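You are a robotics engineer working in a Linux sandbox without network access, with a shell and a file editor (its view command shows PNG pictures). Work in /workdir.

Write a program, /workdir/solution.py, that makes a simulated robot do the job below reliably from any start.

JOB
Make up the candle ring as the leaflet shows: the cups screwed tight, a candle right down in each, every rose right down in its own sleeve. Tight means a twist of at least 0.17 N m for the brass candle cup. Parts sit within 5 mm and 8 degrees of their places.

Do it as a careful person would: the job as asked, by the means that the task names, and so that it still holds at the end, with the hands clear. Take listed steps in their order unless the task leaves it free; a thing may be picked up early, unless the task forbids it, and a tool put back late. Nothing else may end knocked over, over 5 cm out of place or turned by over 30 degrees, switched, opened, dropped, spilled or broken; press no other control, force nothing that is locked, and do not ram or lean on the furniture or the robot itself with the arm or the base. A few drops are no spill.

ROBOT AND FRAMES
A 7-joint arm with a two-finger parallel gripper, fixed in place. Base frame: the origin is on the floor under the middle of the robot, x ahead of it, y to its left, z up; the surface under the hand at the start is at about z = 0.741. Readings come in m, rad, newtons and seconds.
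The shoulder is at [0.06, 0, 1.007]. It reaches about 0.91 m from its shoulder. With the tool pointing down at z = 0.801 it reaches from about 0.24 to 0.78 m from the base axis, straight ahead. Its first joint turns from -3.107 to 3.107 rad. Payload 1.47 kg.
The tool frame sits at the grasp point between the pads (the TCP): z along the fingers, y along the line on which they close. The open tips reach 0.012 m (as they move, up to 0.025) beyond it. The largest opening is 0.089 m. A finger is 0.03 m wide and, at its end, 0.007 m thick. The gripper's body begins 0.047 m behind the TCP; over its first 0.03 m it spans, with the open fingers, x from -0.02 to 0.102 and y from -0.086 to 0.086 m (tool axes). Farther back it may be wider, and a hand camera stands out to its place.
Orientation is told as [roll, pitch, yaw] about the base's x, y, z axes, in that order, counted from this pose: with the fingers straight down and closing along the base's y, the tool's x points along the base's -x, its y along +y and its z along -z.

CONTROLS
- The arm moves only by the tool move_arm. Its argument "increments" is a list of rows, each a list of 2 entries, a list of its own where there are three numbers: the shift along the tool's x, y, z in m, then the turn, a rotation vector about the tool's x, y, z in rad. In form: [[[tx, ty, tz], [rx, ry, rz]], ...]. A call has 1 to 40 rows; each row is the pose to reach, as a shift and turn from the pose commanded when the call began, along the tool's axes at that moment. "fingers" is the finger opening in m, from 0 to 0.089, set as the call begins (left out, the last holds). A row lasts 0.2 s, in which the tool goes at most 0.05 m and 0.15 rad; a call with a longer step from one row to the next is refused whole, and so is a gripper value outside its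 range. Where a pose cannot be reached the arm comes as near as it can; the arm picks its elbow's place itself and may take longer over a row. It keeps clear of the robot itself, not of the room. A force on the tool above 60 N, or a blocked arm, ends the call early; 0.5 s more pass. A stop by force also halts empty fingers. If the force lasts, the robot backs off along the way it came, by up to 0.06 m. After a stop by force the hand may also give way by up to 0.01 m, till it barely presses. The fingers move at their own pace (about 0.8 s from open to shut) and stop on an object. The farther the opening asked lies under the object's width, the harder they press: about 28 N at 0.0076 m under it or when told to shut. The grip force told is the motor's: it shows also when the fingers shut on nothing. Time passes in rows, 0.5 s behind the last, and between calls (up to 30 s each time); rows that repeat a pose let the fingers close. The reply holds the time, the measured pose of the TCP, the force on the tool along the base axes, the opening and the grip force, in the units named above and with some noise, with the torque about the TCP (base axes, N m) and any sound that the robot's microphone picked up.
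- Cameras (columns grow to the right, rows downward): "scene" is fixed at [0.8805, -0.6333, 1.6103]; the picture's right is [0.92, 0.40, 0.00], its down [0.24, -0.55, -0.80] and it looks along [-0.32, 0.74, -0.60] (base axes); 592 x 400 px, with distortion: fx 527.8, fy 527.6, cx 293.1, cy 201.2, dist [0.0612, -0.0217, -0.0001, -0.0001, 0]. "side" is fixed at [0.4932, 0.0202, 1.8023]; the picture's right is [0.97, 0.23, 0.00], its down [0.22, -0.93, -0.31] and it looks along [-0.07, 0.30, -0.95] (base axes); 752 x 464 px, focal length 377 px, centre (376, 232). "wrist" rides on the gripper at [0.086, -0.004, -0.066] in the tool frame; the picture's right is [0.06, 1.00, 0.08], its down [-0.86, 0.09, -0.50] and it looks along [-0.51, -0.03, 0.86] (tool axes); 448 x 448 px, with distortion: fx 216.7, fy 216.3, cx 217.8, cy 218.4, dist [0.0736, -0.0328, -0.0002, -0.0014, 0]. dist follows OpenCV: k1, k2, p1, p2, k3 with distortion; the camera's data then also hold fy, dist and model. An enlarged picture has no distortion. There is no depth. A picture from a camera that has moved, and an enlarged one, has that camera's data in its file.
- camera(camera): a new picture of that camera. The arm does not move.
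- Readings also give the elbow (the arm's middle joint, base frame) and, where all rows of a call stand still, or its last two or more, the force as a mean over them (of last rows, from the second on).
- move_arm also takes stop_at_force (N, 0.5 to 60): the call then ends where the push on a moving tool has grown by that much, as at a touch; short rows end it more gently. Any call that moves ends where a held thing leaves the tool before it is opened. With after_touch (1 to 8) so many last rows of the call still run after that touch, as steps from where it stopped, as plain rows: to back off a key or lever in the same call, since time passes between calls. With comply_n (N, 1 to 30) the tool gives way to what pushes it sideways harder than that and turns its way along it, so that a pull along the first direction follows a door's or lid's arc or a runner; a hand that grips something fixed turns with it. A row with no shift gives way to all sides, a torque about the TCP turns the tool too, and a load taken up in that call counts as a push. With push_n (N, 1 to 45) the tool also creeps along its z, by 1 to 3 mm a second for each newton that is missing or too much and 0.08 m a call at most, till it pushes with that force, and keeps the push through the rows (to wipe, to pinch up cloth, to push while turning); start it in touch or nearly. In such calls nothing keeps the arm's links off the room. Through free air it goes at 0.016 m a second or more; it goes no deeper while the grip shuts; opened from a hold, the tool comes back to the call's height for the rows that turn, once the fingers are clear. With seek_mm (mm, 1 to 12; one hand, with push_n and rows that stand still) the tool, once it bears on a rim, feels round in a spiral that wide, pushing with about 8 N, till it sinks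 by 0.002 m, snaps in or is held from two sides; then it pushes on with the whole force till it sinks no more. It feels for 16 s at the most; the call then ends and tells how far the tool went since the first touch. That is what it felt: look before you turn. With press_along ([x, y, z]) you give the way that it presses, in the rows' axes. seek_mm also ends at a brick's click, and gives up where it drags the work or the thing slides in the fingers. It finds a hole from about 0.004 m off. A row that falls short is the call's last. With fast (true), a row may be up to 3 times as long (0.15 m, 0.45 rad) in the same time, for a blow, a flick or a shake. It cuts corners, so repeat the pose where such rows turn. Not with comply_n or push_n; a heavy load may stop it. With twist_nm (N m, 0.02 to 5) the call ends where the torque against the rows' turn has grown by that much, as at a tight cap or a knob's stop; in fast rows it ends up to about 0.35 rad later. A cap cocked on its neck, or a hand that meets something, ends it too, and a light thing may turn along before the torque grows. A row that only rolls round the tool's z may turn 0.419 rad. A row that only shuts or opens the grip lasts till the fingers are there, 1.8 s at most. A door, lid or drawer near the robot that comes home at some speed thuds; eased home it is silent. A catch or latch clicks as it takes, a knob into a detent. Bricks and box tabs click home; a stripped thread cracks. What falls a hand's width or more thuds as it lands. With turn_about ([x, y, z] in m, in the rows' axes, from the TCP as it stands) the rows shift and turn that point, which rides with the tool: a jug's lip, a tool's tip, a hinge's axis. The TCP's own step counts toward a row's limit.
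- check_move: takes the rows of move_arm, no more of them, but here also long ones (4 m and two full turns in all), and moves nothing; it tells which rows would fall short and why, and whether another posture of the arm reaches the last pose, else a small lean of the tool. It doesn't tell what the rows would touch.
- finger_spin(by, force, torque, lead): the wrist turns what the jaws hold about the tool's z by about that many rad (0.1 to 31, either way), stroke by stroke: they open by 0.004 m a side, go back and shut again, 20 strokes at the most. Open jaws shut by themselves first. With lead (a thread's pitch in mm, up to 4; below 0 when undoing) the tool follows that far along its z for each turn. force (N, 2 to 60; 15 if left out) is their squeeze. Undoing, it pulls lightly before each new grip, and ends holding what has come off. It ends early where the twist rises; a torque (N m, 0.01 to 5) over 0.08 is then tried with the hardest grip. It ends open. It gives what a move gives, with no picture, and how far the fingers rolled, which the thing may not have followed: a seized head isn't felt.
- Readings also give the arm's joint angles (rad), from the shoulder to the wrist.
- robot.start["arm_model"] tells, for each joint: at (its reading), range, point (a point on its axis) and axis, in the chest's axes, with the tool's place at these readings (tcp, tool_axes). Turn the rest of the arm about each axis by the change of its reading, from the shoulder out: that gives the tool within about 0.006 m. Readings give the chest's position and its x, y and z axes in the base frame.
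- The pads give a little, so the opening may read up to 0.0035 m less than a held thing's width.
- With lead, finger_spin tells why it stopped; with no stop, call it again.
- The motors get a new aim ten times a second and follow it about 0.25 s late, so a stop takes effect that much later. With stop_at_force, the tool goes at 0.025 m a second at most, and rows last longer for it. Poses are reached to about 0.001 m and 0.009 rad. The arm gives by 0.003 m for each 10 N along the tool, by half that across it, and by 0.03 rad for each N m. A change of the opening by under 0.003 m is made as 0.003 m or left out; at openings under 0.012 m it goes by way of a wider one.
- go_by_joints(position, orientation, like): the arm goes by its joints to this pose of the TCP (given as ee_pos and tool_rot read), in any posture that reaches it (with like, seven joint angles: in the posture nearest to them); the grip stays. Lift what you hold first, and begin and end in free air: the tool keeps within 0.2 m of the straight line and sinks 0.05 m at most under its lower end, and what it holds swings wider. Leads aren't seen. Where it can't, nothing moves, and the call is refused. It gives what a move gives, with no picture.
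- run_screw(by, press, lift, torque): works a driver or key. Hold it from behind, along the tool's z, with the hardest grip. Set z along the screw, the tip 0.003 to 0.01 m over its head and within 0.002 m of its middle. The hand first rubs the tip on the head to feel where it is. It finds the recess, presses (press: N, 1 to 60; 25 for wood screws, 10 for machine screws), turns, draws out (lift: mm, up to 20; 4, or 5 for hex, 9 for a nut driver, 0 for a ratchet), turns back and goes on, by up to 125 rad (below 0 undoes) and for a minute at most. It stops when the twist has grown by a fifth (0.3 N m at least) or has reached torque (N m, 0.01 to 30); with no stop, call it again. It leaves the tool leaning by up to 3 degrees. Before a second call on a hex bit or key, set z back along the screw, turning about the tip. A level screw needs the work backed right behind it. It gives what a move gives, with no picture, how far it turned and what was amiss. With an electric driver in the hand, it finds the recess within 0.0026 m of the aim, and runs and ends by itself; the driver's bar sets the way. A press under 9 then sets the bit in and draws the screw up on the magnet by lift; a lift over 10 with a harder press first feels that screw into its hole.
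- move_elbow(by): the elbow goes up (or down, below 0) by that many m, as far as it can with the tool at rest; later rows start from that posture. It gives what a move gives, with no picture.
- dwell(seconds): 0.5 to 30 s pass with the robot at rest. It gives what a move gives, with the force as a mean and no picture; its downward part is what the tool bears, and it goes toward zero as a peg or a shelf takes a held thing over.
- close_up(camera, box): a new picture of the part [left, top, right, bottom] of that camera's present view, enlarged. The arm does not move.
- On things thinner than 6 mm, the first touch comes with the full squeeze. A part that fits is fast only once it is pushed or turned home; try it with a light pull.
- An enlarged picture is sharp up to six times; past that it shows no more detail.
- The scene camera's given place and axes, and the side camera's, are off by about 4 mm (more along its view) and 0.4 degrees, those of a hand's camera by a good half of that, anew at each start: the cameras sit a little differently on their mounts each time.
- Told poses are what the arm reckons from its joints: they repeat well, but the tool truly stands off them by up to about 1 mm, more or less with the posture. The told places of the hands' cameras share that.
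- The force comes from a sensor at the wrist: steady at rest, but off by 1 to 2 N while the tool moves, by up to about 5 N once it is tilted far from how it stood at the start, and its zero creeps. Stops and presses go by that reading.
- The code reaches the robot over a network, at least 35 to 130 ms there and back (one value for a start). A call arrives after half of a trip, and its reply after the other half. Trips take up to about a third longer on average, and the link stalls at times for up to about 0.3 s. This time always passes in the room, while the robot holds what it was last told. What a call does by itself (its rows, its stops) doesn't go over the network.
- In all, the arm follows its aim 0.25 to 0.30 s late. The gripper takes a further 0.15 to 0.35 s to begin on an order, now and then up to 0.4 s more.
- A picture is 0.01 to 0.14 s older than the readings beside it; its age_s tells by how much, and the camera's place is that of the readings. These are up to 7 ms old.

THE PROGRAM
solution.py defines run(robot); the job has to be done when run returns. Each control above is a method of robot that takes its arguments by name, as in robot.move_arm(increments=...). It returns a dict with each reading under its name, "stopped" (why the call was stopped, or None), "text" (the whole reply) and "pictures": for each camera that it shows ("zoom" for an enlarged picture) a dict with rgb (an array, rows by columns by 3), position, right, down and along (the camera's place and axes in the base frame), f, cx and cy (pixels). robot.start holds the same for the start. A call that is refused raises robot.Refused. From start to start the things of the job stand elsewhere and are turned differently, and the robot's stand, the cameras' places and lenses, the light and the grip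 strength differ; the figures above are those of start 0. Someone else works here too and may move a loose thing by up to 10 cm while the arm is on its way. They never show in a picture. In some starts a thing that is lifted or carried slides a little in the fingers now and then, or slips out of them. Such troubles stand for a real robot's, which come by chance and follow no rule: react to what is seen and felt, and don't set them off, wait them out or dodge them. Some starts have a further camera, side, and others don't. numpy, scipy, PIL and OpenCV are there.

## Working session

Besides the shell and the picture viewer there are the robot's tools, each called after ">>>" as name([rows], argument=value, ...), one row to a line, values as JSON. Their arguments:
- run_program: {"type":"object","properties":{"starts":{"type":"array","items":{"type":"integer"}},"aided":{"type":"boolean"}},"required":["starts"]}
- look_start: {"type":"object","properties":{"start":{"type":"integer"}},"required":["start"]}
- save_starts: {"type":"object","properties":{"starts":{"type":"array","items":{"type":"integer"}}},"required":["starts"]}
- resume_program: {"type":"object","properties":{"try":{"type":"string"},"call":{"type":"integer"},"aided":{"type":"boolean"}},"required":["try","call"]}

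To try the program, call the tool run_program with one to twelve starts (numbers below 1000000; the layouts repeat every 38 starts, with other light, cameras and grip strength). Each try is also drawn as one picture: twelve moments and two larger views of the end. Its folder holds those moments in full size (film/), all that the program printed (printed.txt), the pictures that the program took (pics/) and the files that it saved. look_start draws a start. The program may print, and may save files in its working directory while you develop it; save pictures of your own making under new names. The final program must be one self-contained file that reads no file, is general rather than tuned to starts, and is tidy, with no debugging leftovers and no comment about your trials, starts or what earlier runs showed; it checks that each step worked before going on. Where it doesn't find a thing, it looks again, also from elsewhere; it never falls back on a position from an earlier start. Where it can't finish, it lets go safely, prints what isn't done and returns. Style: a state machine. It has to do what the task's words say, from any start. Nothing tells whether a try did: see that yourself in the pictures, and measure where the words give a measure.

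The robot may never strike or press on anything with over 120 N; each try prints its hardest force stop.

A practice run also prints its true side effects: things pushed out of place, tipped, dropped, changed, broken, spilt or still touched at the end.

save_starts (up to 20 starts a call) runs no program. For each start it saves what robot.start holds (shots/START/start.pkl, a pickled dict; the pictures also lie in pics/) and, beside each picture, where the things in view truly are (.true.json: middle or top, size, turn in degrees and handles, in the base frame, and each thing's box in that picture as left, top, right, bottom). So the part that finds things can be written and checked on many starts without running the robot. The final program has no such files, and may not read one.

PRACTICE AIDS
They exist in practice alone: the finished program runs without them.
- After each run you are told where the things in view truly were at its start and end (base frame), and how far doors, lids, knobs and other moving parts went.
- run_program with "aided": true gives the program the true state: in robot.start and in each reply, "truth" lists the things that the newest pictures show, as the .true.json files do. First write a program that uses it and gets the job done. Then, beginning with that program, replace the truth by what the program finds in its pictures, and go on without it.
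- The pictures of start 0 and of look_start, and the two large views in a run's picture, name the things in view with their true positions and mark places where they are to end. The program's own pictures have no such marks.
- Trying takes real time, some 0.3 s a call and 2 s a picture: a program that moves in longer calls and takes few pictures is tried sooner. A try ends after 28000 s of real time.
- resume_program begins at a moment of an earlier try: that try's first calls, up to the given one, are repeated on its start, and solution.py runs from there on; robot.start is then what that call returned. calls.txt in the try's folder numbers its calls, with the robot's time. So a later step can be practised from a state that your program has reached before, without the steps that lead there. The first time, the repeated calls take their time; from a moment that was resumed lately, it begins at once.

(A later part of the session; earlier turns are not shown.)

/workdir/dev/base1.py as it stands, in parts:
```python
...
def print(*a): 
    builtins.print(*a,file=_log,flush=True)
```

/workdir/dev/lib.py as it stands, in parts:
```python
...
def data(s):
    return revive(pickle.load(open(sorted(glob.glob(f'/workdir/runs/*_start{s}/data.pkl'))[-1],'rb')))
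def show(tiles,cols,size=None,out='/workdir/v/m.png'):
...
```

```bash
cd /workdir && cat src/20_arm.py src/40_ring.py
```

```text
# ---------------------------------------------------------------- the arm

def finger_reach(opening):
    """How far the finger tips stand out beyond the TCP; the fingers swing on links."""
    return np.sqrt(0.055 ** 2 - (opening / 2 - 0.009) ** 2) - 0.030


def hand_balls(opening, lens):
    """The hand as rows of x, y, z and radius in the tool frame."""
    tip, half = finger_reach(opening), opening / 2
    back = tip - np.arange(6) * 0.008
    balls = []
    for side in (-1, 1):
        faces = side * (half + np.array([0.0, 0.008]))
        balls += itertools.product(np.linspace(-0.016, 0.016, 5), faces, back, [0.0])
        balls += itertools.product((-0.008, 0.008), [side * (half + 0.0145)], back[1:], [0.0])
        balls += [(0.0, side * (half + 0.011 + 0.03 * k), tip - 0.047 - 0.027 * k, 0.012)
                  for k in np.linspace(0, 1, 4)]
    for z, radius in ((-0.068, 0.029), (-0.095, 0.033), (-0.125, 0.038)):
        balls += [(0.003, y, z, radius) for y in (-0.03, -0.01, 0.01, 0.03)]
    balls += [(-0.043, 0.0, -0.1, 0.028), (0.06, 0.0, -0.105, 0.016)]
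    balls += [(*(lens + [0.005, 0.0, -0.016]), 0.023)]
    balls += [(0.0, 0.0, z, 0.048) for z in (-0.16, -0.195, -0.23, -0.265)]
    return np.array(balls)


def hand_blocks(opening):
    """The corners of convex blocks that cover what the hand camera sees of the hand."""
    tip, half = finger_reach(opening) + 0.003, opening / 2
    blocks = [list(itertools.product((-0.02, 0.031), (-0.06, 0.06), (-0.044, -0.07)))]
    for side in (-1, 1):
        inner, outer = side * (half - 0.002), side * (half + 0.017)
        blocks.append(list(itertools.product((-0.018, 0.018), (inner, outer), (tip, tip - 0.055))))
        corners = ((inner, tip - 0.04), (outer, tip - 0.04), (side * (half + 0.058), tip - 0.068),
                   (side * (half + 0.05), -0.08), (side * 0.012, -0.08))
        blocks.append([(x, y, z) for x in (-0.017, 0.017) for y, z in corners])
    return [np.array(block) for block in blocks]


class Chain:
    """The arm's kinematics, for many postures at once."""

    def __init__(self, start):
        model, chest = start["arm_model"], np.array(start["chest position"])
        self.zero = np.array(model["at"])
        self.low, self.high = np.array(model["range"]).T + [[0.1], [-0.1]]
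        self.low[3] = 0.55
        self.points = np.array(model["point"]) + chest
        self.axes = unit(model["axis"])
        self.tcp = np.array(model["tcp"]) + chest
        self.tool = Rotation.from_matrix(np.array(model["tool_axes"]).T).as_matrix()
        self.shoulder = self.points[0]

    def forward(self, joints):
        """The TCP, the tool's axes, and a point and direction of each joint's axis."""
        joints = np.atleast_2d(joints)
        frame, shift = np.tile(np.eye(3), (len(joints), 1, 1)), np.zeros((len(joints), 3))
        points, axes = [], []
        for angle, zero, point, axis in zip(joints.T, self.zero, self.points, self.axes):
            points.append(frame @ point + shift)
            axes.append(frame @ axis)
            frame = frame @ turn(np.outer(angle - zero, axis))
            shift = points[-1] - frame @ point
        return frame @ self.tcp + shift, frame @ self.tool, np.stack(points, 1), np.stack(axes, 1)

    def solve(self, places, tools, seed=None):
        """Elbow-up postures for these poses, and which of the poses they reach."""
        places, tools = np.atleast_2d(places), np.reshape(tools, (-1, 3, 3))
        joints = np.tile([0.0, 0.0, 0.0, 1.8, 0.0, 1.3, 0.0], (len(places), 1))
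        if seed is None:
            joints[:, 0] = bearing(places - self.shoulder)
            joints[:, 6] = wrap(joints[:, 0] - bearing(tools[:, :, 1]) - np.pi / 2)
        else:
            joints[:] = seed
        for count in range(30):
            place, tool, points, axes = self.forward(joints)
            miss = np.hstack([places - place, 0.3 * turn_vector(tools @ tool.swapaxes(1, 2))])
            effect = np.concatenate([np.cross(axes, place[:, None] - points), 0.3 * axes], 2)
            jacobian = effect.swapaxes(1, 2)
            ease = -joints * [0, 0, 0.5, 0, 0.15, 0, 0] * (count < 22)
            rest = miss[..., None] - jacobian @ ease[..., None]
            step = ease + (effect @ np.linalg.solve(jacobian @ effect + 1e-4 * np.eye(6), rest))[..., 0]
            step /= np.maximum(1.0, np.abs(step).max(1, keepdims=True) / 0.4)
            joints = np.clip(joints + step, self.low - 0.2, self.high + 0.2)
        inside = np.all((joints > self.low) & (joints < self.high), 1)
        return joints, inside & (norm(miss) < 0.001)


class Arm:
    """Moves, grips and takes pictures; keeps the latest readings."""

    def __init__(self, robot, room):
        self.robot, self.room = robot, room
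        self.chain = Chain(robot.start)
        self.load = None
        self.fix = np.zeros(6)
        self.mounts = []
        self.note(robot.start)
        self.picture()

    def note(self, reply):
        self.place = np.array(reply["ee_pos"])
        self.tool = Rotation.from_euler("xyz", reply["tool_rot"]).as_matrix() @ TOOL_DOWN
        self.joints = np.array(reply["joint angles"])
        self.opening = reply["grip_width"]
        self.force = np.array(reply.get("mean force", reply["ft_force"]))
        self.torque = np.array(reply["torque"])

    def call(self, control, **arguments):
        """Runs a control and tells why it stopped early, if it did."""
        try:
            reply = getattr(self.robot, control)(**arguments)
        except self.robot.Refused as refusal:
            raise Trouble(f"{control} was refused: {refusal}") from refusal
        self.note(reply)
        if self.load is not None and self.opening < 0.5 * self.load.width:
            raise Slipped(f"the {self.load.part.name} slipped out of the fingers")
        return reply["stopped"]

    # -- pictures

    @property
    def lens(self):
        """The hand camera's place and axes in the tool frame."""
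        places, axes = zip(*self.mounts)
        axes = Rotation.from_matrix(np.mean(axes, 0)).as_matrix()
        return np.mean(places, 0) + axes @ self.fix[:3], axes @ turn(self.fix[3:])

    def picture(self, target=None, radius=None):
        """A picture of the hand camera: all it sees, or enlarged to a ball about a target."""
        lens = self.robot.start["pictures"]["wrist"]
        size = len(lens["rgb"])
        middle, half = np.full(2, size / 2), size / 2
        if target is not None:
            place, axes = self.lens
            local = ((target - self.place) @ self.tool - place) @ axes
            flat = local[:2] / max(local[2], 0.02)
            bulge = lens["dist"][0] * (flat @ flat) if "dist" in lens else 0.0
            half = np.clip(lens["f"] * radius * norm(local) / max(local[2], 0.02) ** 2, size / 12, half)
            middle = np.array([lens["cx"], lens["cy"]]) + lens["f"] * flat * (1 + bulge)
            middle = np.clip(middle, half, size - half)
        box = np.round(np.concatenate([middle - half, middle + half])).astype(int).tolist()
        view = View(self.robot.close_up(camera="wrist", box=box)["pictures"]["zoom"], self.fix)
        self.mounts.append(((view.told_eye - self.place) @ self.tool, self.tool.T @ view.told_axes))
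        self.tool = view.axes @ self.lens[1].T
        for block in hand_blocks(self.opening):
            view.mask(self.place + block @ self.tool.T)
        return view

    # -- straight moves

    def line(self, place, tool=None, step=0.03, **options):
        """Goes straight to a pose, by this step for each row."""
        shift = (place - self.place) @ self.tool
        twist = np.zeros(3) if tool is None else turn_vector(self.tool.T @ tool)
        count = int(np.clip(np.ceil(max(norm(shift) / step, norm(twist) / 0.12)), 1, 40))
        rows = [[(shift * k).tolist(), (twist * k).tolist()] for k in np.arange(1, count + 1) / count]
        return self.call("move_arm", increments=rows, **options)

    def feel(self, place, tool=None, force=4.0, step=0.005):
        """Goes slowly to a pose and tells whether a touch ended the move."""
        return bool(self.line(place, tool, step, stop_at_force=force))

    def settle(self, place, tool=None, within=0.0004):
        """Takes up the last fraction of a millimetre."""
        for _ in range(3):
            askew = tool is not None and norm(turn_vector(self.tool.T @ tool)) > 0.012
            if askew or norm(place - self.place) > within:
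                self.line(place, tool if askew else None, 0.004)

    def stay(self, rows=1, **options):
        return self.call("move_arm", increments=[[[0, 0, 0], [0, 0, 0]]] * rows, **options)

    def fingers(self, opening):
        opening = float(np.clip(opening, 0.0, WIDE_OPEN))
        if abs(opening - self.opening) > 0.002:
            self.stay(fingers=opening)

    def press(self, force, rows=6, **options):
        """Presses straight down."""
        return self.stay(rows, push_n=force, press_along=(-UP @ self.tool).tolist(), **options)

    def roll(self, angle, step, **options):
        """Turns about the tool's z."""
        count = int(np.clip(np.ceil(abs(angle) / step), 1, 40))
        rows = [[[0, 0, 0], [0, 0, float(angle * k / count)]] for k in range(1, count + 1)]
        return self.call("move_arm", increments=rows, **options)

    # -- planned moves

    def balls(self, joints, opening):
        """The hand and the arm in these postures: middles, and their radii."""
        place, tool, points, _ = self.chain.forward(joints)
        hand = hand_balls(opening, self.lens[0])
        share = np.linspace(0, 1, 6)[:, None]
        forearm = points[:, 3:4] * share + points[:, 5:6] * (1 - share)
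        middles = np.concatenate([place[:, None] + hand[:, :3] @ tool.swapaxes(1, 2), forearm], 1)
        return middles, np.concatenate([hand[:, 3], np.full(6, 0.065)])

    def leeway(self, joints, opening=None, ignore=()):
        """The least gap between the room and the arm, with what it holds, in each posture."""
        middles, radii = self.balls(joints, self.opening if opening is None else opening)
        if self.load is not None:
            place, tool = self.chain.forward(joints)[:2]
            held = self.load.balls()
            middles = np.concatenate([middles, place[:, None] + held[:, :3] @ tool.swapaxes(1, 2)], 1)
            radii = np.concatenate([radii, held[:, 3]])
        gaps = np.minimum(self.room.distance(middles, ignore), middles[..., 2] - self.room.table)
        return (gaps - radii).min(1)

    def raised(self, joints, level):
        """A like posture with the TCP at least at this level, drawn in or out if need be."""
        place, tool = (value[0] for value in self.chain.forward(joints)[:2])
        if place[2] > level - 0.01:
            return joints
        outward = heading(bearing(place - self.chain.shoulder))
        places = at_height(place, level) + np.outer([0, -0.02, -0.05, 0.05, -0.1, 0.1, -0.2], outward)
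        postures, reached = self.chain.solve(places, np.tile(tool, (len(places), 1, 1)), joints)
        reached &= self.leeway(postures) > 0.005
        return postures[np.argmax(reached)] if reached.any() else joints

    def route(self, goal):
        """The lowest way by the joints to a posture that keeps off everything known."""
        ends = np.array([self.joints, goal])
        places, end_gaps = self.chain.forward(ends)[0], self.leeway(ends)
        best, best_lack = None, np.inf
        for rise in (0.0, 0.03, 0.06, 0.1, 0.14, 0.19, 0.25, 0.32):
            level = places[:, 2].min() + rise
            stops = [self.joints, self.raised(self.joints, level), self.raised(goal, level), goal]
            path = np.vstack([np.linspace(a, b, 2 + int(np.abs((b - a) * LEVERS).sum() / 0.015))
                              for a, b in zip(stops, stops[1:])])
            away = np.abs((path[:, None] - ends) * LEVERS).sum(2)
            wanted = np.minimum(0.022, (end_gaps - 0.003 + 0.06 * away).min(1))
            lack = (wanted - self.leeway(path)).max()
            if lack < best_lack - 0.001:
                best, best_lack = [b for a, b in zip(stops, stops[1:]) if b is not a], lack
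            if lack <= 0:
                break
        if best_lack > 0.012:
            raise Trouble("there is no free way for the arm")
        return best

    def travel(self, place, tool, goal=None):
        """Goes through free air to a pose."""
        if goal is None:
            (goal,), (reached,) = self.chain.solve(place, tool)
            if not reached:
                raise Trouble("a pose is out of reach")
        for stop in self.route(goal):
            spot, axes = (place, tool) if stop is goal else (v[0] for v in self.chain.forward(stop)[:2])
            angles = Rotation.from_matrix(axes @ TOOL_DOWN).as_euler("xyz")
            stopped = self.call("go_by_joints", position=spot.tolist(),
                                orientation=angles.tolist(), like=stop.tolist())
            if stopped or norm(self.place - spot) > 0.01:
                raise Trouble(f"the arm did not get where it was sent: {stopped}")

    def effort(self, postures):
        return np.abs((postures - self.joints) * LEVERS).sum(-1)

    def go_to_best(self, places, tools, costs=0.0, gap=0.025):
        """Goes to the handiest of several poses and tells which one that is."""
        postures, reached = self.chain.solve(places, tools)
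        costs = costs + self.effort(postures)
        usable = np.flatnonzero(reached & (self.leeway(postures) > gap))
        for index in sorted(usable, key=lambda k: costs[k])[:3]:
            try:
                self.travel(np.asarray(places[index]), tools[index], postures[index])
                return index
            except Slipped:
                raise
            except Trouble:
                continue
        raise Trouble("no pose for the hand is both free and in reach")

    def aim(self, eyes, tools, costs=0.0):
        """Brings the hand camera to the handiest of several places."""
        return self.go_to_best(np.array(eyes) - np.array(tools) @ self.lens[0], tools, costs)


# ---------------------------------------------------------------- colours and the ring

class Palette:
    """Tells colours apart by how they differ from the table's, whatever the light."""

    def __init__(self, table_rgb):
        self.red, self.blue = self.ratios(np.asarray(table_rgb, float))

    @staticmethod
    def ratios(rgb):
        logs = np.log(np.float32(rgb) + 6)
        return logs[..., 0] - logs[..., 1], logs[..., 2] - logs[..., 1]

    def tints(self, rgb):
        """How much redder and how much bluer than the table, against green."""
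        red, blue = self.ratios(rgb)
        return red - self.red, blue - self.blue

    def green(self, rgb):
        red, blue = self.tints(rgb)
        return ramp(-red, 0.12, 0.24) * ramp(red + blue, 0.05, -0.1)

    def scarlet(self, rgb):
        red, blue = self.tints(rgb)
        return ramp(red, 0.5, 0.7) * ramp(blue, -0.1, 0.1)


def ramp(value, none, full):
    return np.clip((value - none) / (full - none), 0.0, 1.0)


def table_colour(view, centre):
    """The commonest light colour round about a point of the table."""
    grid = lattice(centre, 0.3, 0.006)
    colours = view.sample(grid)[view.shows(grid)]
    colours = colours[colours[:, 1] >= np.median(colours[:, 1])]
    tints = np.column_stack(Palette.ratios(colours))
    crowd = cKDTree(tints).query_ball_point(tints, 0.025, return_length=True)
    return np.median(colours[crowd >= 0.8 * crowd.max()], 0)


def find_wreaths(view, level):
    """Places and radii of leafy rings about a dark middle, taken to lie at this level."""
    step = 0.004
    grid = lattice(view.on_level(view.middle, level), 0.55, step)
    table = table_colour(view, grid[len(grid) // 2, len(grid) // 2])
    rgb, shown = view.sample(grid), view.shows(grid)
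    green = Palette(table).green(rgb) * shown
    dark = (rgb[..., 0] < 0.72 * table[0]) * shown * (1 - green)
    radii = np.arange(0.07, 0.17, 0.008) / step
    scores = np.array([band_mean(np.sqrt(band_mean(green, 0, 0.2 * r).clip(0)), 0.9 * r, 1.1 * r)
                       * band_mean(dark, 0, 0.6 * r) ** 3 for r in radii])
    return [(grid[cell], radii[scores[:, cell[0], cell[1]].argmax()] * step)
            for cell in peaks(scores.max(0), 25, 0.2, 2)]


class Ring:
    """The ring's pose and size. Its seats are told as angles from the bow."""

    SLEEVES = np.array([20, 100, 140, 220, 260, 340]) * DEG
    STUDS = np.array([60, 180, 300]) * DEG
    RADIUS = 0.099
    HEIGHT = 0.072

    def __init__(self, centre, radius, bow):
        self.centre, self.radius, self.bow = np.array(centre, float), radius, bow
        self.tall = 1.0

    @property
    def wide(self):
        """The kit's widths, like its heights (tall), as a share of the catalogue's."""
        return self.radius / self.RADIUS

    @property
    def table(self):
        return self.centre[2] - self.HEIGHT * self.tall

    def seat(self, angle, height=HEIGHT):
        """The point of a seat's axis at this catalogue height over the table."""
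        return (self.centre + self.radius * heading(self.bow + angle)
                + UP * (height - self.HEIGHT) * self.tall)


def find_ring(view, palette, centre, radius):
    """The ring by its sleeves and its bow, taken to lie at the level of the centre."""
    step = radius / 130
    grid = lattice(centre, 1.7 * radius, step)
    rgb = cv2.GaussianBlur(view.sample(grid), (0, 0), 1.0)
    red, _ = palette.tints(rgb)
    pale = rgb[..., 1] * ramp(-red, 0.04, 0.12)
    score = np.zeros(pale.shape, np.float32)
    for reach in (6.0, 7.0, 8.2):
        shifts = np.round(reach * heading(round_about(12))[:, :2]).astype(int)
        rim = np.sort([np.roll(pale, shift, (0, 1)) for shift in shifts], 0)[1]
        score = np.maximum(score, rim - band_mean(rgb[..., 1], 0, 2))
    spots = np.array([grid[cell][:2] @ [1, 1j] for cell in peaks(score, 12, 12, 12)])
    pattern = np.exp(1j * Ring.SLEEVES)
    best, most = None, 3
    for (a, b), (i, j) in itertools.product(itertools.permutations(spots, 2), ((0, 2), (1, 3), (0, 3))):
        size = (b - a) / (pattern[j] - pattern[i])
        middle = a - size * pattern[i]
        misses = np.abs(middle + size * pattern[:, None] - spots).min(1) / abs(size)
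        count = np.sum(1 - misses[misses < 0.05])
        if count > most and 0.75 < abs(size) / radius < 1.3 and abs(middle - centre[:2] @ [1, 1j]) < radius / 2:
            best, most = Ring([middle.real, middle.imag, centre[2]], abs(size), np.angle(size)), count
    if best is None:
        return None
    scarlet = palette.scarlet(rgb)
    sides = best.bow + round_about(3)
    ribbon = [scarlet[norm(grid - best.centre - 1.15 * best.radius * heading(side)) < 0.4 * best.radius].sum()
              for side in sides]
    best.bow = sides[np.argmax(ribbon)]
    return best if max(ribbon) > 40 + 2 * np.median(ribbon) else None
```

```bash
cd /workdir && cat dev/collect.py dev/lib.py; cat runs/013_start17/log.txt; head -c 3000 runs/013_start17/calls.txt
```

```text
import pickle, json, glob, os, re, builtins, traceback
class Room:
    def __init__(s, table): s.table=table
    def distance(s, points, ignore=()):
        return norm(points[...,:2]-[-0.11,0.175])-0.04
def run(robot):
    log=open('log.txt','w'); P=lambda *a: print(*a,file=log,flush=True)
    D={}
    try: collect(robot,D,P)
    except Exception: P(traceback.format_exc())
    def strip(v):
        if isinstance(v,View): return dict(v.__dict__,isview=1)
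        if isinstance(v,(list,tuple)): return [strip(x) for x in v]
        if isinstance(v,dict): return {k:strip(x) for k,x in v.items()}
        return v
    pickle.dump(strip(D),open('data.pkl','wb'))
def collect(robot,D,P):
    start=int(re.search(r'start(\d+)',os.getcwd()).group(1))
    level=robot.start['ee_pos'][2]-0.32
    room=Room(level+0.1); arm=Arm(robot,room); sh=arm.chain.shoulder
    def down(eye):
        y=bearing(eye-sh); arm.aim([eye,eye-0.04*UP,eye-0.08*heading(y)],[attitude(y,30*DEG)]*3,np.array([0,1,2])); return arm.picture()
    arm.line(arm.place+0.06*UP)
    v=down(at_height(sh+0.45*heading(0.2),level+0.5)); D['first']=v; D['level']=level
    found=find_wreaths(v,level+0.04); P(found)
    c,r=found[0]; pal=Palette(table_colour(v,c)); D['table_rgb']=table_colour(v,c)
    y=bearing(c-sh); rings=[];vs=[]
    for side in (-1,1):
        yaw=y+side*1.3
        arm.aim([at_height(c+0.1*heading(yaw),level+0.42)],[attitude(yaw,10*DEG)])
        c2,r2=find_wreaths(arm.picture(),level+0.04)[0]; w=arm.picture(c2,1.7*r2); vs.append(w); rings.append(find_ring(w,pal,c2,r2)); D['pair']=vs; D['c']=(c,r)
    centre,miss=crossing([w.eye for w in vs],[unit(g.centre-w.eye) for g,w in zip(rings,vs)])
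    ring=Ring(centre,rings[0].radius*vs[0].depth(centre)/vs[0].depth(rings[0].centre),rings[0].bow)
    P(centre,miss,ring.radius,[wrap(g.bow)/DEG for g in rings]); D['ring']=(ring.centre,ring.radius,ring.bow)
    room.table=ring.table; D['cal']=[]
    for off,h,yaw in ((0,.16,2.4),(0,.16,0.8),(0,.16,-0.8),(0,.16,-2.4),(0,.26,-1.6),(.09,.2,-1.6),(.09,.2,0),(.09,.2,1.6)):
        arm.travel(centre+h*UP+off*heading(y+yaw),attitude(y+yaw)); D['cal'].append(arm.picture(centre,1.3*ring.radius))
    D['touch']=[]
    arm.fingers(0)
    k=min(ring.SLEEVES,key=lambda a:norm(ring.seat(a)-sh)); s=ring.seat(k)
    arm.travel(s+0.12*UP,attitude(y)); arm.line(s+0.04*UP); t=arm.feel(s+0.01*UP,force=3,step=0.002); D['touch'].append((k,t,arm.place,arm.force))
    arm.line(s+0.12*UP); arm.line(centre+0.12*UP); arm.feel(centre-0.015*UP); t=arm.feel(centre-0.07*UP,force=3,step=0.002); D['touch'].append((0,t,arm.place,arm.force))
    P(D['touch'],arm.opening)
    arm.line(centre+0.2*UP,fingers=WIDE_OPEN)
    D['survey']=[]
    for rad,sg in ((0.40,1),(0.54,-1)):
        for b in np.linspace(-45,45,7)*DEG*sg:
            D['survey'].append(down(at_height(sh+rad*heading(y+b),ring.table+0.42)))
    arm.aim([centre+0.26*UP],[attitude(y,85*DEG)]); D['leaf']=[arm.picture()]
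    for k in (-.12,0,.12): D['leaf'].append(arm.picture(centre+0.28*heading(y)+k*heading(y+np.pi/2)+0.05*UP,0.17))
    th={}
    for f in glob.glob(f'/workdir/shots/{start}/pics/*.true.json'):
        for t in json.load(open(f))['things']: th[(t['name'],tuple(t['centre']))]=t
    D['truth']=list(th.values()); D['parts']=[]; D['lens']=arm.lens
    arm.travel(centre+0.2*UP,attitude(y))
    for t in sorted([t for t in th.values() if t['name'].endswith(('rose pick','cup'))],key=lambda t:bearing(np.array(t['centre'])-sh)):
        X=np.array(t['centre']); used=[]; vs=[]
        for n in range(3):
            opts=[(yy,ll) for yy in round_about(18) for ll in np.array([-15,0,15,30])*DEG if all(abs(wrap(yy-u))>70*DEG for u in used)]
            eyes=[X+0.28*(heading(yy)*np.sin(35*DEG)+UP*np.cos(35*DEG)) for yy,ll in opts]
            cost=np.array([abs(ll)+5*max(0,(e-centre)@heading(y)-0.1) for (yy,ll),e in zip(opts,eyes)])
            try: i=arm.aim(eyes,[attitude(*o) for o in opts],cost)
            except Trouble as e: P(t['name'],n,e); break
            used.append(opts[i][0]); vs.append(arm.picture(X,0.065))
        D['parts'].append((t,vs))
    D['mounts']=arm.mounts
    P('done')
import glob, pickle, sys, os, json, time
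src=''.join(open(f).read() for f in sorted(glob.glob('/workdir/src/*.py')))
open('/tmp/all_src.py','w').write(src)
exec(compile(src,'/tmp/all_src.py','exec'))
from PIL import Image
np.set_printoptions(precision=4,suppress=True,linewidth=170,legacy='1.25')
def revive(v):
    if isinstance(v,dict) and v.get('isview'):
        o=View.__new__(View); o.__dict__.update(v); return o
    if isinstance(v,list): return [revive(x) for x in v]
    if isinstance(v,dict): return {k:revive(x) for k,x in v.items()}
    return v
def data(s):
    return revive(pickle.load(open(sorted(glob.glob(f'/workdir/runs/*_start{s}/data.pkl'))[-1],'rb')))
def show(tiles,cols,size=None,out='/workdir/v/m.png'):
    T=[]
    for t in tiles:
        t=np.clip(t,0,255).astype('uint8')
        if t.ndim==2: t=np.dstack([t]*3)
        if size: t=cv2.resize(t,(size,int(size*t.shape[0]/t.shape[1])),interpolation=cv2.INTER_AREA)
        T.append(t)
    h=max(t.shape[0] for t in T); w=max(t.shape[1] for t in T)
    M=np.zeros((h*((len(T)+cols-1)//cols),w*cols,3),'uint8')
    for k,t in enumerate(T): M[k//cols*h:k//cols*h+t.shape[0],k%cols*w:k%cols*w+t.shape[1]]=t
    Image.fromarray(M).save(out)
[(array([0.40249688, 0.40504899, 0.5901    ]), np.float64(0.11000000000000004))]
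[0.40958768 0.34385859 0.68461389] [0.00185095 0.00185095] 0.09808855888305322 [np.float64(-73.0234960789303), np.float64(-73.10257244224825)]
[(np.float64(4.537856055185257), True, array([0.312 , 0.3316, 0.7034]), array([-0.1,  0. ,  0.6])), (0, True, array([0.4088, 0.3453, 0.6473]), array([-1.3,  1.1,  0.8]))] 0.0087
Traceback (most recent call last):
  File "solution.py", line 581, in run
    try: collect(robot,D,P)
         ~~~~~~~^^^^^^^^^^^
  File "solution.py", line 621, in collect
    arm.aim([centre+0.26*UP],[attitude(y,85*DEG)]); D['leaf']=[arm.picture()]
    ~~~~~~~^^^^^^^^^^^^^^^^^^^^^^^^^^^^^^^^^^^^^^^
  File "solution.py", line 456, in aim
    return self.go_to_best(np.array(eyes) - np.array(tools) @ self.lens[0], tools, costs)
           ~~~~~~~~~~~~~~~^^^^^^^^^^^^^^^^^^^^^^^^^^^^^^^^^^^^^^^^^^^^^^^^^^^^^^^^^^^^^^^
  File "solution.py", line 452, in go_to_best
    raise Trouble("no pose for the hand is both free and in reach")
<run_path>.Trouble: no pose for the hand is both free and in reach

1 0.1 s close_up
2 1.1 s move_arm
3 4.8 s go_by_joints
4 4.9 s close_up
5 7.5 s go_by_joints
6 7.7 s close_up
7 8.0 s close_up
8 12.2 s go_by_joints
9 12.3 s close_up
10 12.6 s close_up
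11 14.7 s go_by_joints
12 14.8 s close_up
13 17.4 s go_by_joints
14 17.5 s close_up
15 20.2 s go_by_joints
16 20.3 s close_up
17 22.9 s go_by_joints
18 23.0 s close_up
19 24.7 s go_by_joints
20 24.8 s close_up
21 25.9 s go_by_joints
22 26.0 s close_up
23 28.5 s go_by_joints
24 28.6 s close_up
25 31.1 s go_by_joints
26 31.2 s close_up
27 33.0 s move_arm
28 35.6 s go_by_joints
29 36.8 s move_arm
30 40.0 s move_arm
31 41.4 s move_arm
32 42.8 s move_arm
33 48.9 s move_arm
34 52.2 s move_arm
35 54.5 s move_arm
36 56.4 s go_by_joints
37 56.5 s close_up
38 57.6 s go_by_joints
39 57.8 s close_up
40 58.9 s go_by_joints
41 59.0 s close_up
42 60.1 s go_by_joints
43 60.2 s close_up
44 61.4 s go_by_joints
45 61.5 s close_up
46 62.7 s go_by_joints
47 62.8 s close_up
48 63.9 s go_by_joints
49 64.0 s close_up
50 65.5 s go_by_joints
51 65.6 s close_up
52 66.9 s go_by_joints
53 67.0 s close_up
54 68.3 s go_by_joints
55 68.4 s close_up
56 69.7 s go_by_joints
57 69.8 s close_up
58 71.7 s go_by_joints
59 71.8 s close_up
60 73.0 s go_by_joints
61 73.1 s close_up
62 74.2 s go_by_joints
63 74.3 s close_up
```

```bash
cd /workdir && ls runs/013_start17 runs/013_start17/film; cat runs/013_start17/printed.txt | head; ls start0/pics; cat dev/base1.py | head -80
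```

```text
runs/013_start17:
calls.txt
data.pkl
film
film.png
log.txt
pics
printed.txt
solution.py

runs/013_start17/film:
00_0s.png
01_8s.png
02_13s.png
03_26s.png
04_31s.png
05_37s.png
06_43s.png
07_49s.png
08_54s.png
09_65s.png
10_72s.png
11_74s.png
000_scene.json
000_scene.png
000_side.json
000_side.png
000_wrist.json
000_wrist.png
import pickle, time
import cv2
import numpy as np
from scipy import ndimage
from scipy.optimize import least_squares
from scipy.spatial.transform import Rotation

UP = np.array([0.0, 0.0, 1.0])
TOOL_DOWN = np.diag([-1.0, 1.0, -1.0])
def unit(v):
    v = np.asarray(v, float)
    return v / np.linalg.norm(v, axis=-1, keepdims=True)
def turn(vector): return Rotation.from_rotvec(vector).as_matrix()
def turn_vector(m): return Rotation.from_matrix(m).as_rotvec()
def rot_of(rpy): return Rotation.from_euler('xyz',rpy).as_matrix()@TOOL_DOWN
def rpy_of(R): return Rotation.from_matrix(R@TOOL_DOWN.T).as_euler('xyz')

class Chain:
    def __init__(self, start):
        model = start["arm_model"]
        chest = np.array(start["chest position"])
        self.zero = np.array(model["at"])
        self.low, self.high = np.array(model["range"]).T
        self.points = np.array(model["point"]) + chest
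        self.axes = unit(model["axis"])
        self.tcp = np.array(model["tcp"]) + chest
        self.tool = Rotation.from_matrix(np.array(model["tool_axes"]).T).as_matrix()
    def forward(self, q):
        q = np.atleast_2d(q)
        R = np.tile(np.eye(3), (len(q), 1, 1)); t = np.zeros((len(q), 3))
        points, axes = [], []
        for j in range(7):
            point = R @ self.points[j] + t
            points.append(point); axes.append(R @ self.axes[j])
            R = R @ turn(np.outer(q[:, j] - self.zero[j], self.axes[j]))
            t = point - R @ self.points[j]
        return R @ self.tcp + t, R @ self.tool, np.stack(points, 1), np.stack(axes, 1)
    def solve(self, p, R, q=None):
        p = np.atleast_2d(p); R = np.reshape(R, (-1, 3, 3))
        if q is None:
            bearing = np.arctan2(p[:, 1], p[:, 0] - self.points[0, 0])
            yaw = np.arctan2(-R[:, 0, 1], R[:, 1, 1])
            q = np.tile([0, 0, 0, 1.8, 0, 1.3, 0.], (len(p), 1))
            q[:, 0] = bearing; q[:, 6] = (bearing - yaw) % (2*np.pi) - np.pi
        q = np.array(np.atleast_2d(q),float)
        for _ in range(40):
            at, Rq, pts, ax = self.forward(q)
            e = np.c_[p - at, 0.3*turn_vector(R @ Rq.transpose(0, 2, 1))]
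            J = np.concatenate([np.cross(ax, at[:, None] - pts), 0.3*ax], 2).transpose(0, 2, 1)
            Ji = J.transpose(0, 2, 1) @ np.linalg.inv(J @ J.transpose(0, 2, 1) + 1e-4*np.eye(6))
            pull = np.zeros_like(q); pull[:, 2] = -0.5*q[:, 2]
            step = pull + (Ji @ (e[..., None] - J @ pull[..., None]))[..., 0]
            step *= np.minimum(1, 0.4/np.abs(step).max(1, keepdims=True).clip(1e-9))
            q = np.clip(q + step, self.low, self.high)
        return q, np.linalg.norm(e, axis=1)

def brief(r):
    return ' '.join(l.split(': ',1)[1] if l.startswith(('time_s','ee_pos','tool_rot','ft_force','torque','grip_')) else l[:150] for l in r['text'].split('\n') if not l.startswith(('chest','elbow','joints allow','joint angles','mean force'))).replace(', ',',')
class Arm:
    def __init__(s,robot):
        s.r=robot; s.last=robot.start; s.n=0
        if 'ee_pos' not in s.last: s.last=robot.dwell(seconds=0.5)
        s.sync()
        s.chain=Chain(robot.start if 'arm_model' in robot.start and 'chest position' in robot.start else pickle.load(open('/workdir/shots/0/start.pkl','rb')))
        w=robot.camera(camera='wrist')['pictures']['wrist']
        s.cp=s.R.T@(w['position']-s.p); s.cR=s.R.T@np.c_[w['right'],w['down'],w['along']]; s.w=w
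    def sync(s):
        s.p=np.array(s.last['ee_pos']); s.R=rot_of(s.last['tool_rot'])
    def call(s,name,say=True,**k):
        s.last=getattr(s.r,name)(**k); s.sync()
        if say or s.last['stopped']: print(name,{a:b for a,b in k.items() if a not in('increments','like','position','orientation')},'->',brief(s.last))
        return s.last
    def move(s,p,R=None,v=0.04,w=0.13,hold=0,say=False,**k):
        R=s.R if R is None else R
        d=s.R.T@(np.array(p)-s.p); rv=turn_vector(s.R.T@R)
        n=max(1,int(np.ceil(max(np.linalg.norm(d)/v,np.linalg.norm(rv)/w))))
        rows=[[list(d*i/n),list(rv*i/n)] for i in range(1,n+1)]
        rows+= [rows[-1]]*hold
        return s.call('move_arm',say=say or bool(k),increments=rows,**k)
    def exact(s,p,R=None,**k):
```

View /workdir/start0/pics/000_scene.png

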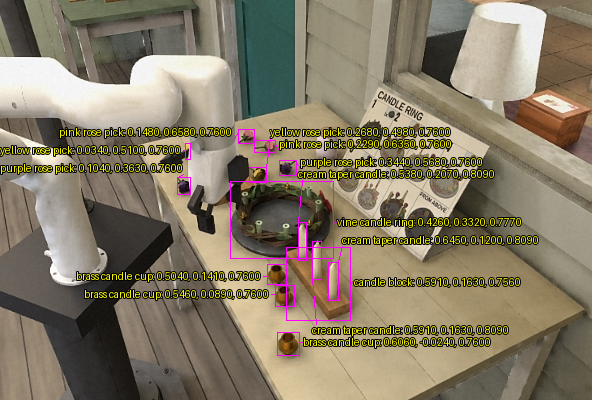

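View /workdir/runs/013_start17/film.png

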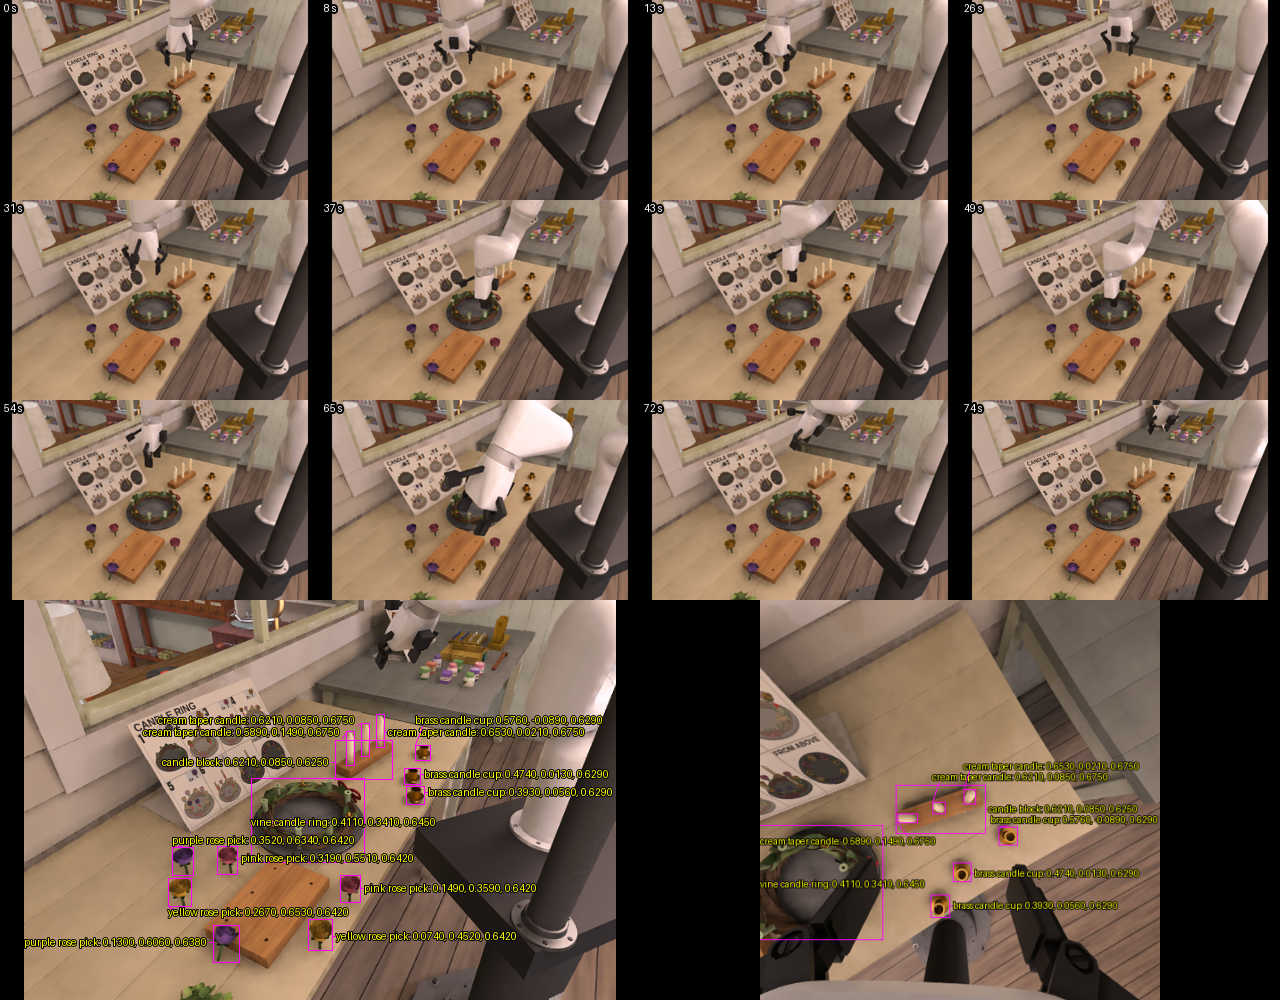

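```bash
cd /workdir && cat > dev/spy.py <<'EOF'


class Spy:
    """dev only: logs every reply"""
    def __init__(s, robot):
        s._r=robot; s.start=robot.start; s.Refused=robot.Refused; s._n=0; s._f=open('replies.txt','w')
    def __getattr__(s,name):
        fn=getattr(s._r,name)
        def go(**k):
            try: r=fn(**k)
            except s.Refused as e:
                print('REFUSED',name,e,file=s._f,flush=True); raise
            s._n+=1
            a={x:(np.round(y,4).tolist() if not isinstance(y,str) else y) for x,y in k.items() if x not in('increments','like','position','orientation','camera')}
            if 'increments' in k: a['rows']=(len(k['increments']),np.round(k['increments'][-1],4).tolist())
            t=' '.join(l.split(': ',1)[1] if l.startswith(('time_s','ee_pos','tool_rot','ft_force','torque','grip_')) else l[:200] for l in r['text'].split('\n') if not l.startswith(('chest','elbow','joints allow','joint angles','mean force'))).replace(', ',',') if name!='close_up' else ''
            print(s._n,name,a,t,file=s._f,flush=True)
            s.last=r
            return r
        return go
EOF
sed -i 's/    try: collect(robot,D,P)/    try: collect(Spy(robot),D,P)/' dev/collect.py
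cat src/10* src/20* src/40* dev/spy.py dev/collect.py > solution.py
```

```text
(no output)
```

>>> run_program(starts=[17], aided=true)

```text
start 17: the program ran to its end; ended at 74 s after 63 calls; force stops 0; side effects: none; picture: runs/014_start17/film.png
truly, at the start (base frame, m): vine candle ring middle [0.411, 0.341, 0.645], turned 17.0 degrees; cream taper candle middle [0.589, 0.149, 0.675], turned -169.0 degrees; cream taper candle middle [0.621, 0.085, 0.675], turned 133.0 degrees; cream taper candle middle [0.653, 0.021, 0.675], turned -122.0 degrees; pink rose pick middle [0.319, 0.551, 0.642], turned 115.0 degrees; yellow rose pick middle [0.074, 0.452, 0.642], turned -126.0 degrees; purple rose pick middle [0.352, 0.634, 0.642], turned -72.0 degrees; purple rose pick middle [0.13, 0.606, 0.638], turned -157.0 degrees; yellow rose pick middle [0.267, 0.653, 0.642], turned -98.0 degrees; pink rose pick middle [0.149, 0.359, 0.642], turned 148.0 degrees; brass candle cup middle [0.393, 0.056, 0.629], turned 101.0 degrees; brass candle cup middle [0.474, 0.013, 0.629], turned -47.0 degrees; brass candle cup middle [0.576, -0.089, 0.629], turned 77.0 degrees; candle block middle [0.621, 0.085, 0.625], turned -64.0 degrees; candle ring leaflet middle [0.658, 0.493, 0.728], turned -59.0 degrees; rose pick block middle [0.19, 0.503, 0.624], turned -52.0 degrees
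truly, at the end (base frame, m): vine candle ring middle [0.411, 0.341, 0.645], turned 17.0 degrees; cream taper candle middle [0.589, 0.149, 0.675], turned -169.0 degrees; cream taper candle middle [0.621, 0.085, 0.675], turned 133.0 degrees; cream taper candle middle [0.653, 0.021, 0.675], turned -122.0 degrees; pink rose pick middle [0.319, 0.551, 0.642], turned 115.0 degrees; yellow rose pick middle [0.074, 0.452, 0.642], turned -126.0 degrees; purple rose pick middle [0.352, 0.634, 0.642], turned -72.0 degrees; purple rose pick middle [0.13, 0.606, 0.638], turned -157.0 degrees; yellow rose pick middle [0.267, 0.653, 0.642], turned -98.0 degrees; pink rose pick middle [0.149, 0.359, 0.642], turned 148.0 degrees; brass candle cup middle [0.393, 0.056, 0.629], turned 101.0 degrees; brass candle cup middle [0.474, 0.013, 0.629], turned -47.0 degrees; brass candle cup middle [0.576, -0.089, 0.629], turned 77.0 degrees; candle block middle [0.621, 0.085, 0.625], turned -64.0 degrees
```

```bash
cd /workdir && sed -n 27,36p runs/014_start17/replies.txt | cut -c1-420
```

```text
27 move_arm {'fingers': 0.0, 'rows': (1, [[0, 0, 0], [0, 0, 0]])} 32.8 [0.3393,0.3997,0.8839] [0.001,-0.003,-0.674] [0.1,0.2,0.3] [-0.03,0.02,0.0] 0.0 22.6
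28 go_by_joints {} 35.4 [0.312,0.3326,0.8043] [-0.002,-0.002,-2.276] [-0.4,-0.2,0.1] [0.02,-0.05,0.01] 0.0 22.1
29 move_arm {'rows': (3, [[-0.0001, 0.0003, 0.08], [0.0, 0.0, 0.0]])} 36.6 [0.312,0.3319,0.7241] [-0.002,-0.003,-2.272] [-0.3,-0.4,0.3] [0.05,-0.04,0.0] 0.0 23.2
30 move_arm {'stop_at_force': 3, 'rows': (15, [[0.0003, -0.0003, 0.0298], [0.0, 0.0, 0.0]])} 39.8 [0.3128,0.3329,0.7036] [-0.002,-0.002,-2.272] [-0.2,0.0,0.1] [0.01,-0.03,0.0] 0.0 22.9 stopped in row 13: the force on the tool changed by as much as was asked; the commanded pose now lies on the row's line,as far along as the tool got
31 move_arm {'rows': (4, [[-0.0012, -0.0005, -0.1006], [0.0, 0.0, 0.0]])} 41.2 [0.3111,0.3314,0.8044] [-0.002,-0.002,-2.272] [-0.2,-0.1,-0.2] [0.01,-0.02,0.0] 0.0 22.7
32 move_arm {'rows': (4, [[0.073, 0.0672, -0.0001], [0.0, 0.0, 0.0]])} 42.6 [0.4101,0.3439,0.8041] [-0.004,-0.004,-2.274] [0.1,0.2,0.1] [-0.02,0.02,0.0] 0.0 22.7
33 move_arm {'stop_at_force': 4.0, 'rows': (27, [[0.0001, 0.0002, 0.1348], [0.0, 0.0, 0.0]])} 48.6 [0.4094,0.3446,0.6691] [-0.002,-0.002,-2.272] [0.0,0.1,0.2] [-0.01,-0.01,0.01] 0.0 21.7
34 move_arm {'stop_at_force': 3, 'rows': (28, [[-0.0004, 0.0007, 0.0548], [0.0, 0.0, 0.0]])} 52.0 [0.4097,0.3438,0.6468] [-0.002,-0.004,-2.272] [-0.6,-0.2,0.6] [-0.01,-0.05,0.01] 0.0 22.4 stopped in row 14: the force on the tool changed by as much as was asked; the commanded pose now lies on the row's line,as far along as the tool got
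35 move_arm {'fingers': 0.089, 'rows': (8, [[-0.001, -0.0006, -0.2374], [0.0, 0.0, 0.0]])} 54.2 [0.4078,0.3429,0.8841] [0.002,-0.003,-2.274] [-0.1,0.1,-0.2] [-0.02,0.0,0.0] 0.0887 0.0
36 go_by_joints {} 56.0 [0.4151,0.0358,0.9273] [0.002,0.523,-3.052] [0.1,0.0,0.1] [-0.02,0.02,0.01] 0.0887 0.0
```

```bash
cd /workdir/dev && cat > t6.py <<'EOF'
from lib import *
T=[]
for s in (0,1,6,11):
    D=data(s)
    print(s,[(t['name'][:6],len(v)) for t,v in D['parts']], D['parts'][0][1][0].rgb.shape, D['parts'][0][1][0].focal)
    for k,(t,vs) in enumerate(D['parts'][1:9]):
        T.append(vs[k%len(vs)].rgb)
show(T,8,200)
EOF
python t6.py
```

```text
0 [('brass ', 3), ('brass ', 3), ('brass ', 3), ('purple', 3), ('yellow', 3), ('pink r', 3), ('pink r', 3), ('purple', 3), ('yellow', 3)] (448, 448, 3) 954.2
1 [('brass ', 3), ('brass ', 3), ('brass ', 3), ('yellow', 3), ('purple', 3), ('pink r', 3), ('yellow', 3), ('purple', 3), ('pink r', 3)] (448, 448, 3) 961.2
6 [('brass ', 3), ('brass ', 3), ('brass ', 3), ('pink r', 3), ('yellow', 3), ('purple', 2), ('purple', 1), ('yellow', 3), ('pink r', 3)] (448, 448, 3) 961.0
11 [('brass ', 3), ('brass ', 3), ('brass ', 3), ('purple', 3), ('purple', 3), ('yellow', 3), ('pink r', 3), ('pink r', 3), ('yellow', 3)] (448, 448, 3) 956.0
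```

View /workdir/v/m.png

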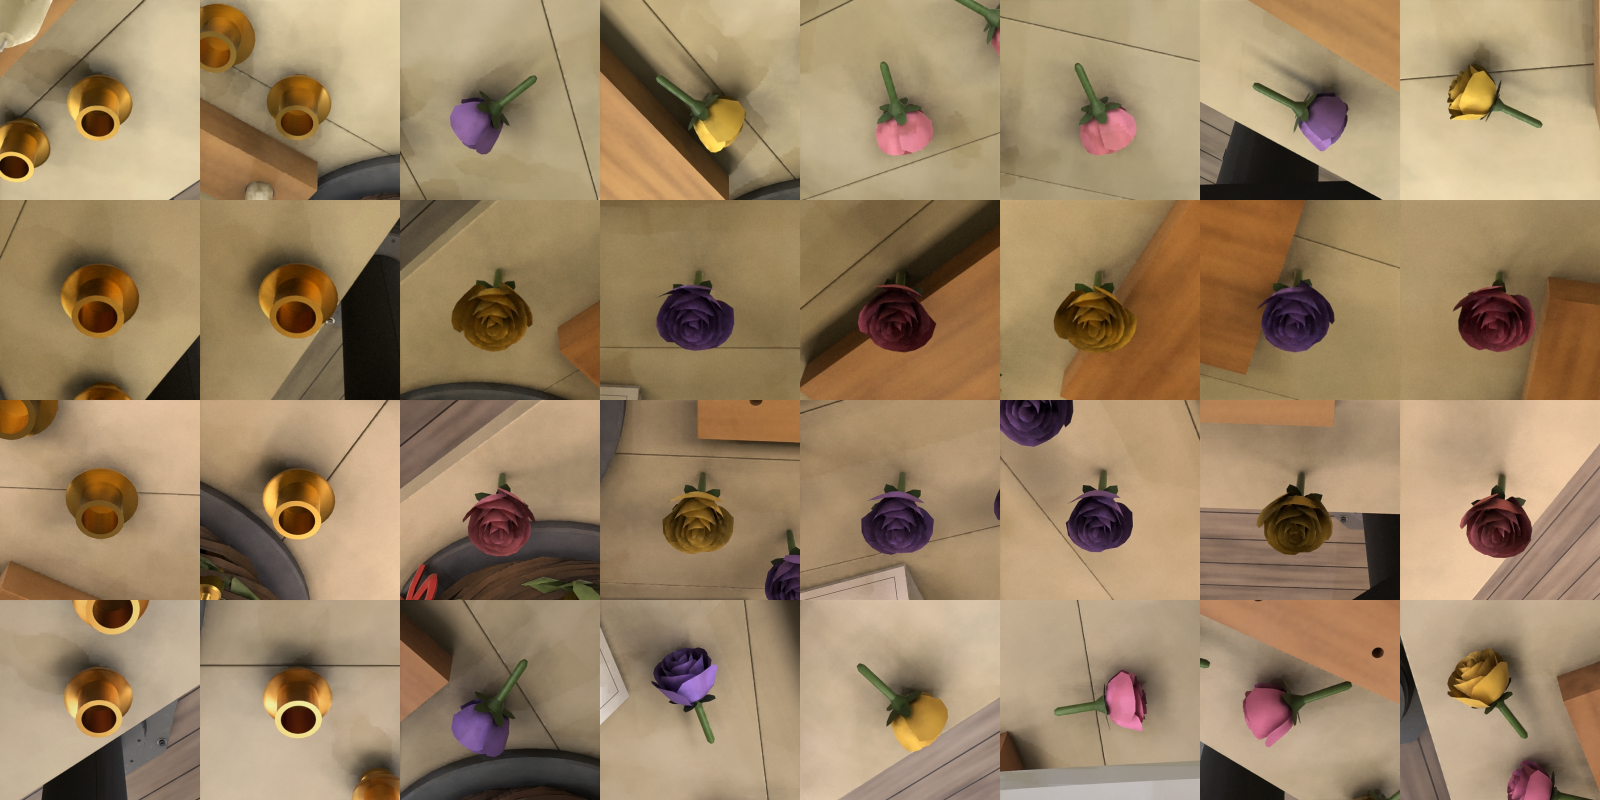

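```bash
cd /workdir/dev && wc -l t*.py && grep -l least_squares t*.py; cat $(grep -l least_squares t*.py | tail -1) | head -60; cat > t6.py <<'EOF'
from lib import *
T=[]
for s in (0,6,11):
    D=data(s)
    T+=[D['cal'][1].rgb]+[D['survey'][k].rgb for k in (1,8,11)]
show(T,4,400)
EOF
python t6.py
```

```text
  41 t1.py
  16 t2.py
  10 t3.py
  17 t4.py
   8 t5.py
   8 t6.py
 100 total
t1.py
import sys; sys.path.insert(0,'dev')
from base1 import *
import glob
def ray(c,u):
    return unit(np.c_[c['right'],c['down'],c['along']]@[(u[0]-c['cx'])/c['f'],(u[1]-c['cy'])/c['f'],1])
def holes(c):
    g=c['rgb'].astype(float); G=g[...,1]
    m=(G>140)&(G>g[...,0]+3)
    lab,n=ndimage.label(ndimage.binary_fill_holes(m)&~m)
    out=[]
    for i in range(1,n+1):
        k=lab==i
        if 15<k.sum()<200:
            y,x=ndimage.center_of_mass(k); out.append((x,y))
    return out
views=[pickle.load(open(f,'rb')) for f in sorted(glob.glob('runs/005_start0/*ring.pkl'))]
views+=[pickle.load(open('runs/003_start0/%s_ring.pkl'%k,'rb')) for k in ('04','06')]
obs=[];C=np.array([0.426,0.332])
for vi,v in enumerate(views):
    c=v['pictures']['zoom']

    for u in holes(c):
        r=ray(c,u); X=c['position']+r*(0.813-c['position'][2])/r[2]
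        a=(np.degrees(np.arctan2(X[1]-C[1],X[0]-C[0]))-43)%360
        obs.append((vi,int(round((a-20)/40)),u,X))
ids=sorted({o[1] for o in obs}); print(ids,len(obs))
X0=np.array([np.mean([o[3] for o in obs if o[1]==i],0) for i in ids])
def proj(c,X,cal):
    B=np.c_[c['right'],c['down'],c['along']]
    q=(B@turn(cal[3:6])).T@(X-c['position']-B@cal[:3])
    return np.array([c['cx'],c['cy']])+c['f']*q[:2]/q[2]
def res(x):
    r=[proj(views[o[0]]['pictures']['zoom'],x[6:].reshape(-1,3)[ids.index(o[1])],x)-o[2] for o in obs]
    return np.r_[np.ravel(r)/0.5,x[:3]/0.003,x[3:6]/0.005]
x0=np.r_[np.zeros(6),X0.ravel()]
s=least_squares(res,x0); print(np.std(res(x0)[:-6])*.5,np.std(s.fun[:-6])*.5,s.x[:6]*1000, np.sqrt(np.diag(np.linalg.inv(s.jac.T@s.jac)))[:9]*1000)
X=s.x[6:].reshape(-1,3); print(X.round(4)); cal=s.x[:6]
f=least_squares(lambda c:np.hypot(X[:,0]-c[0],X[:,1]-c[1])-c[2],[*C,.1]); print(f.x,f.fun)
ang=lambda X:np.degrees(np.arctan2(X[...,1]-f.x[1],X[...,0]-f.x[0]))
print(ang(X))
pickle.dump((cal,X,f.x),open('v/cal0.pkl','wb'))
```

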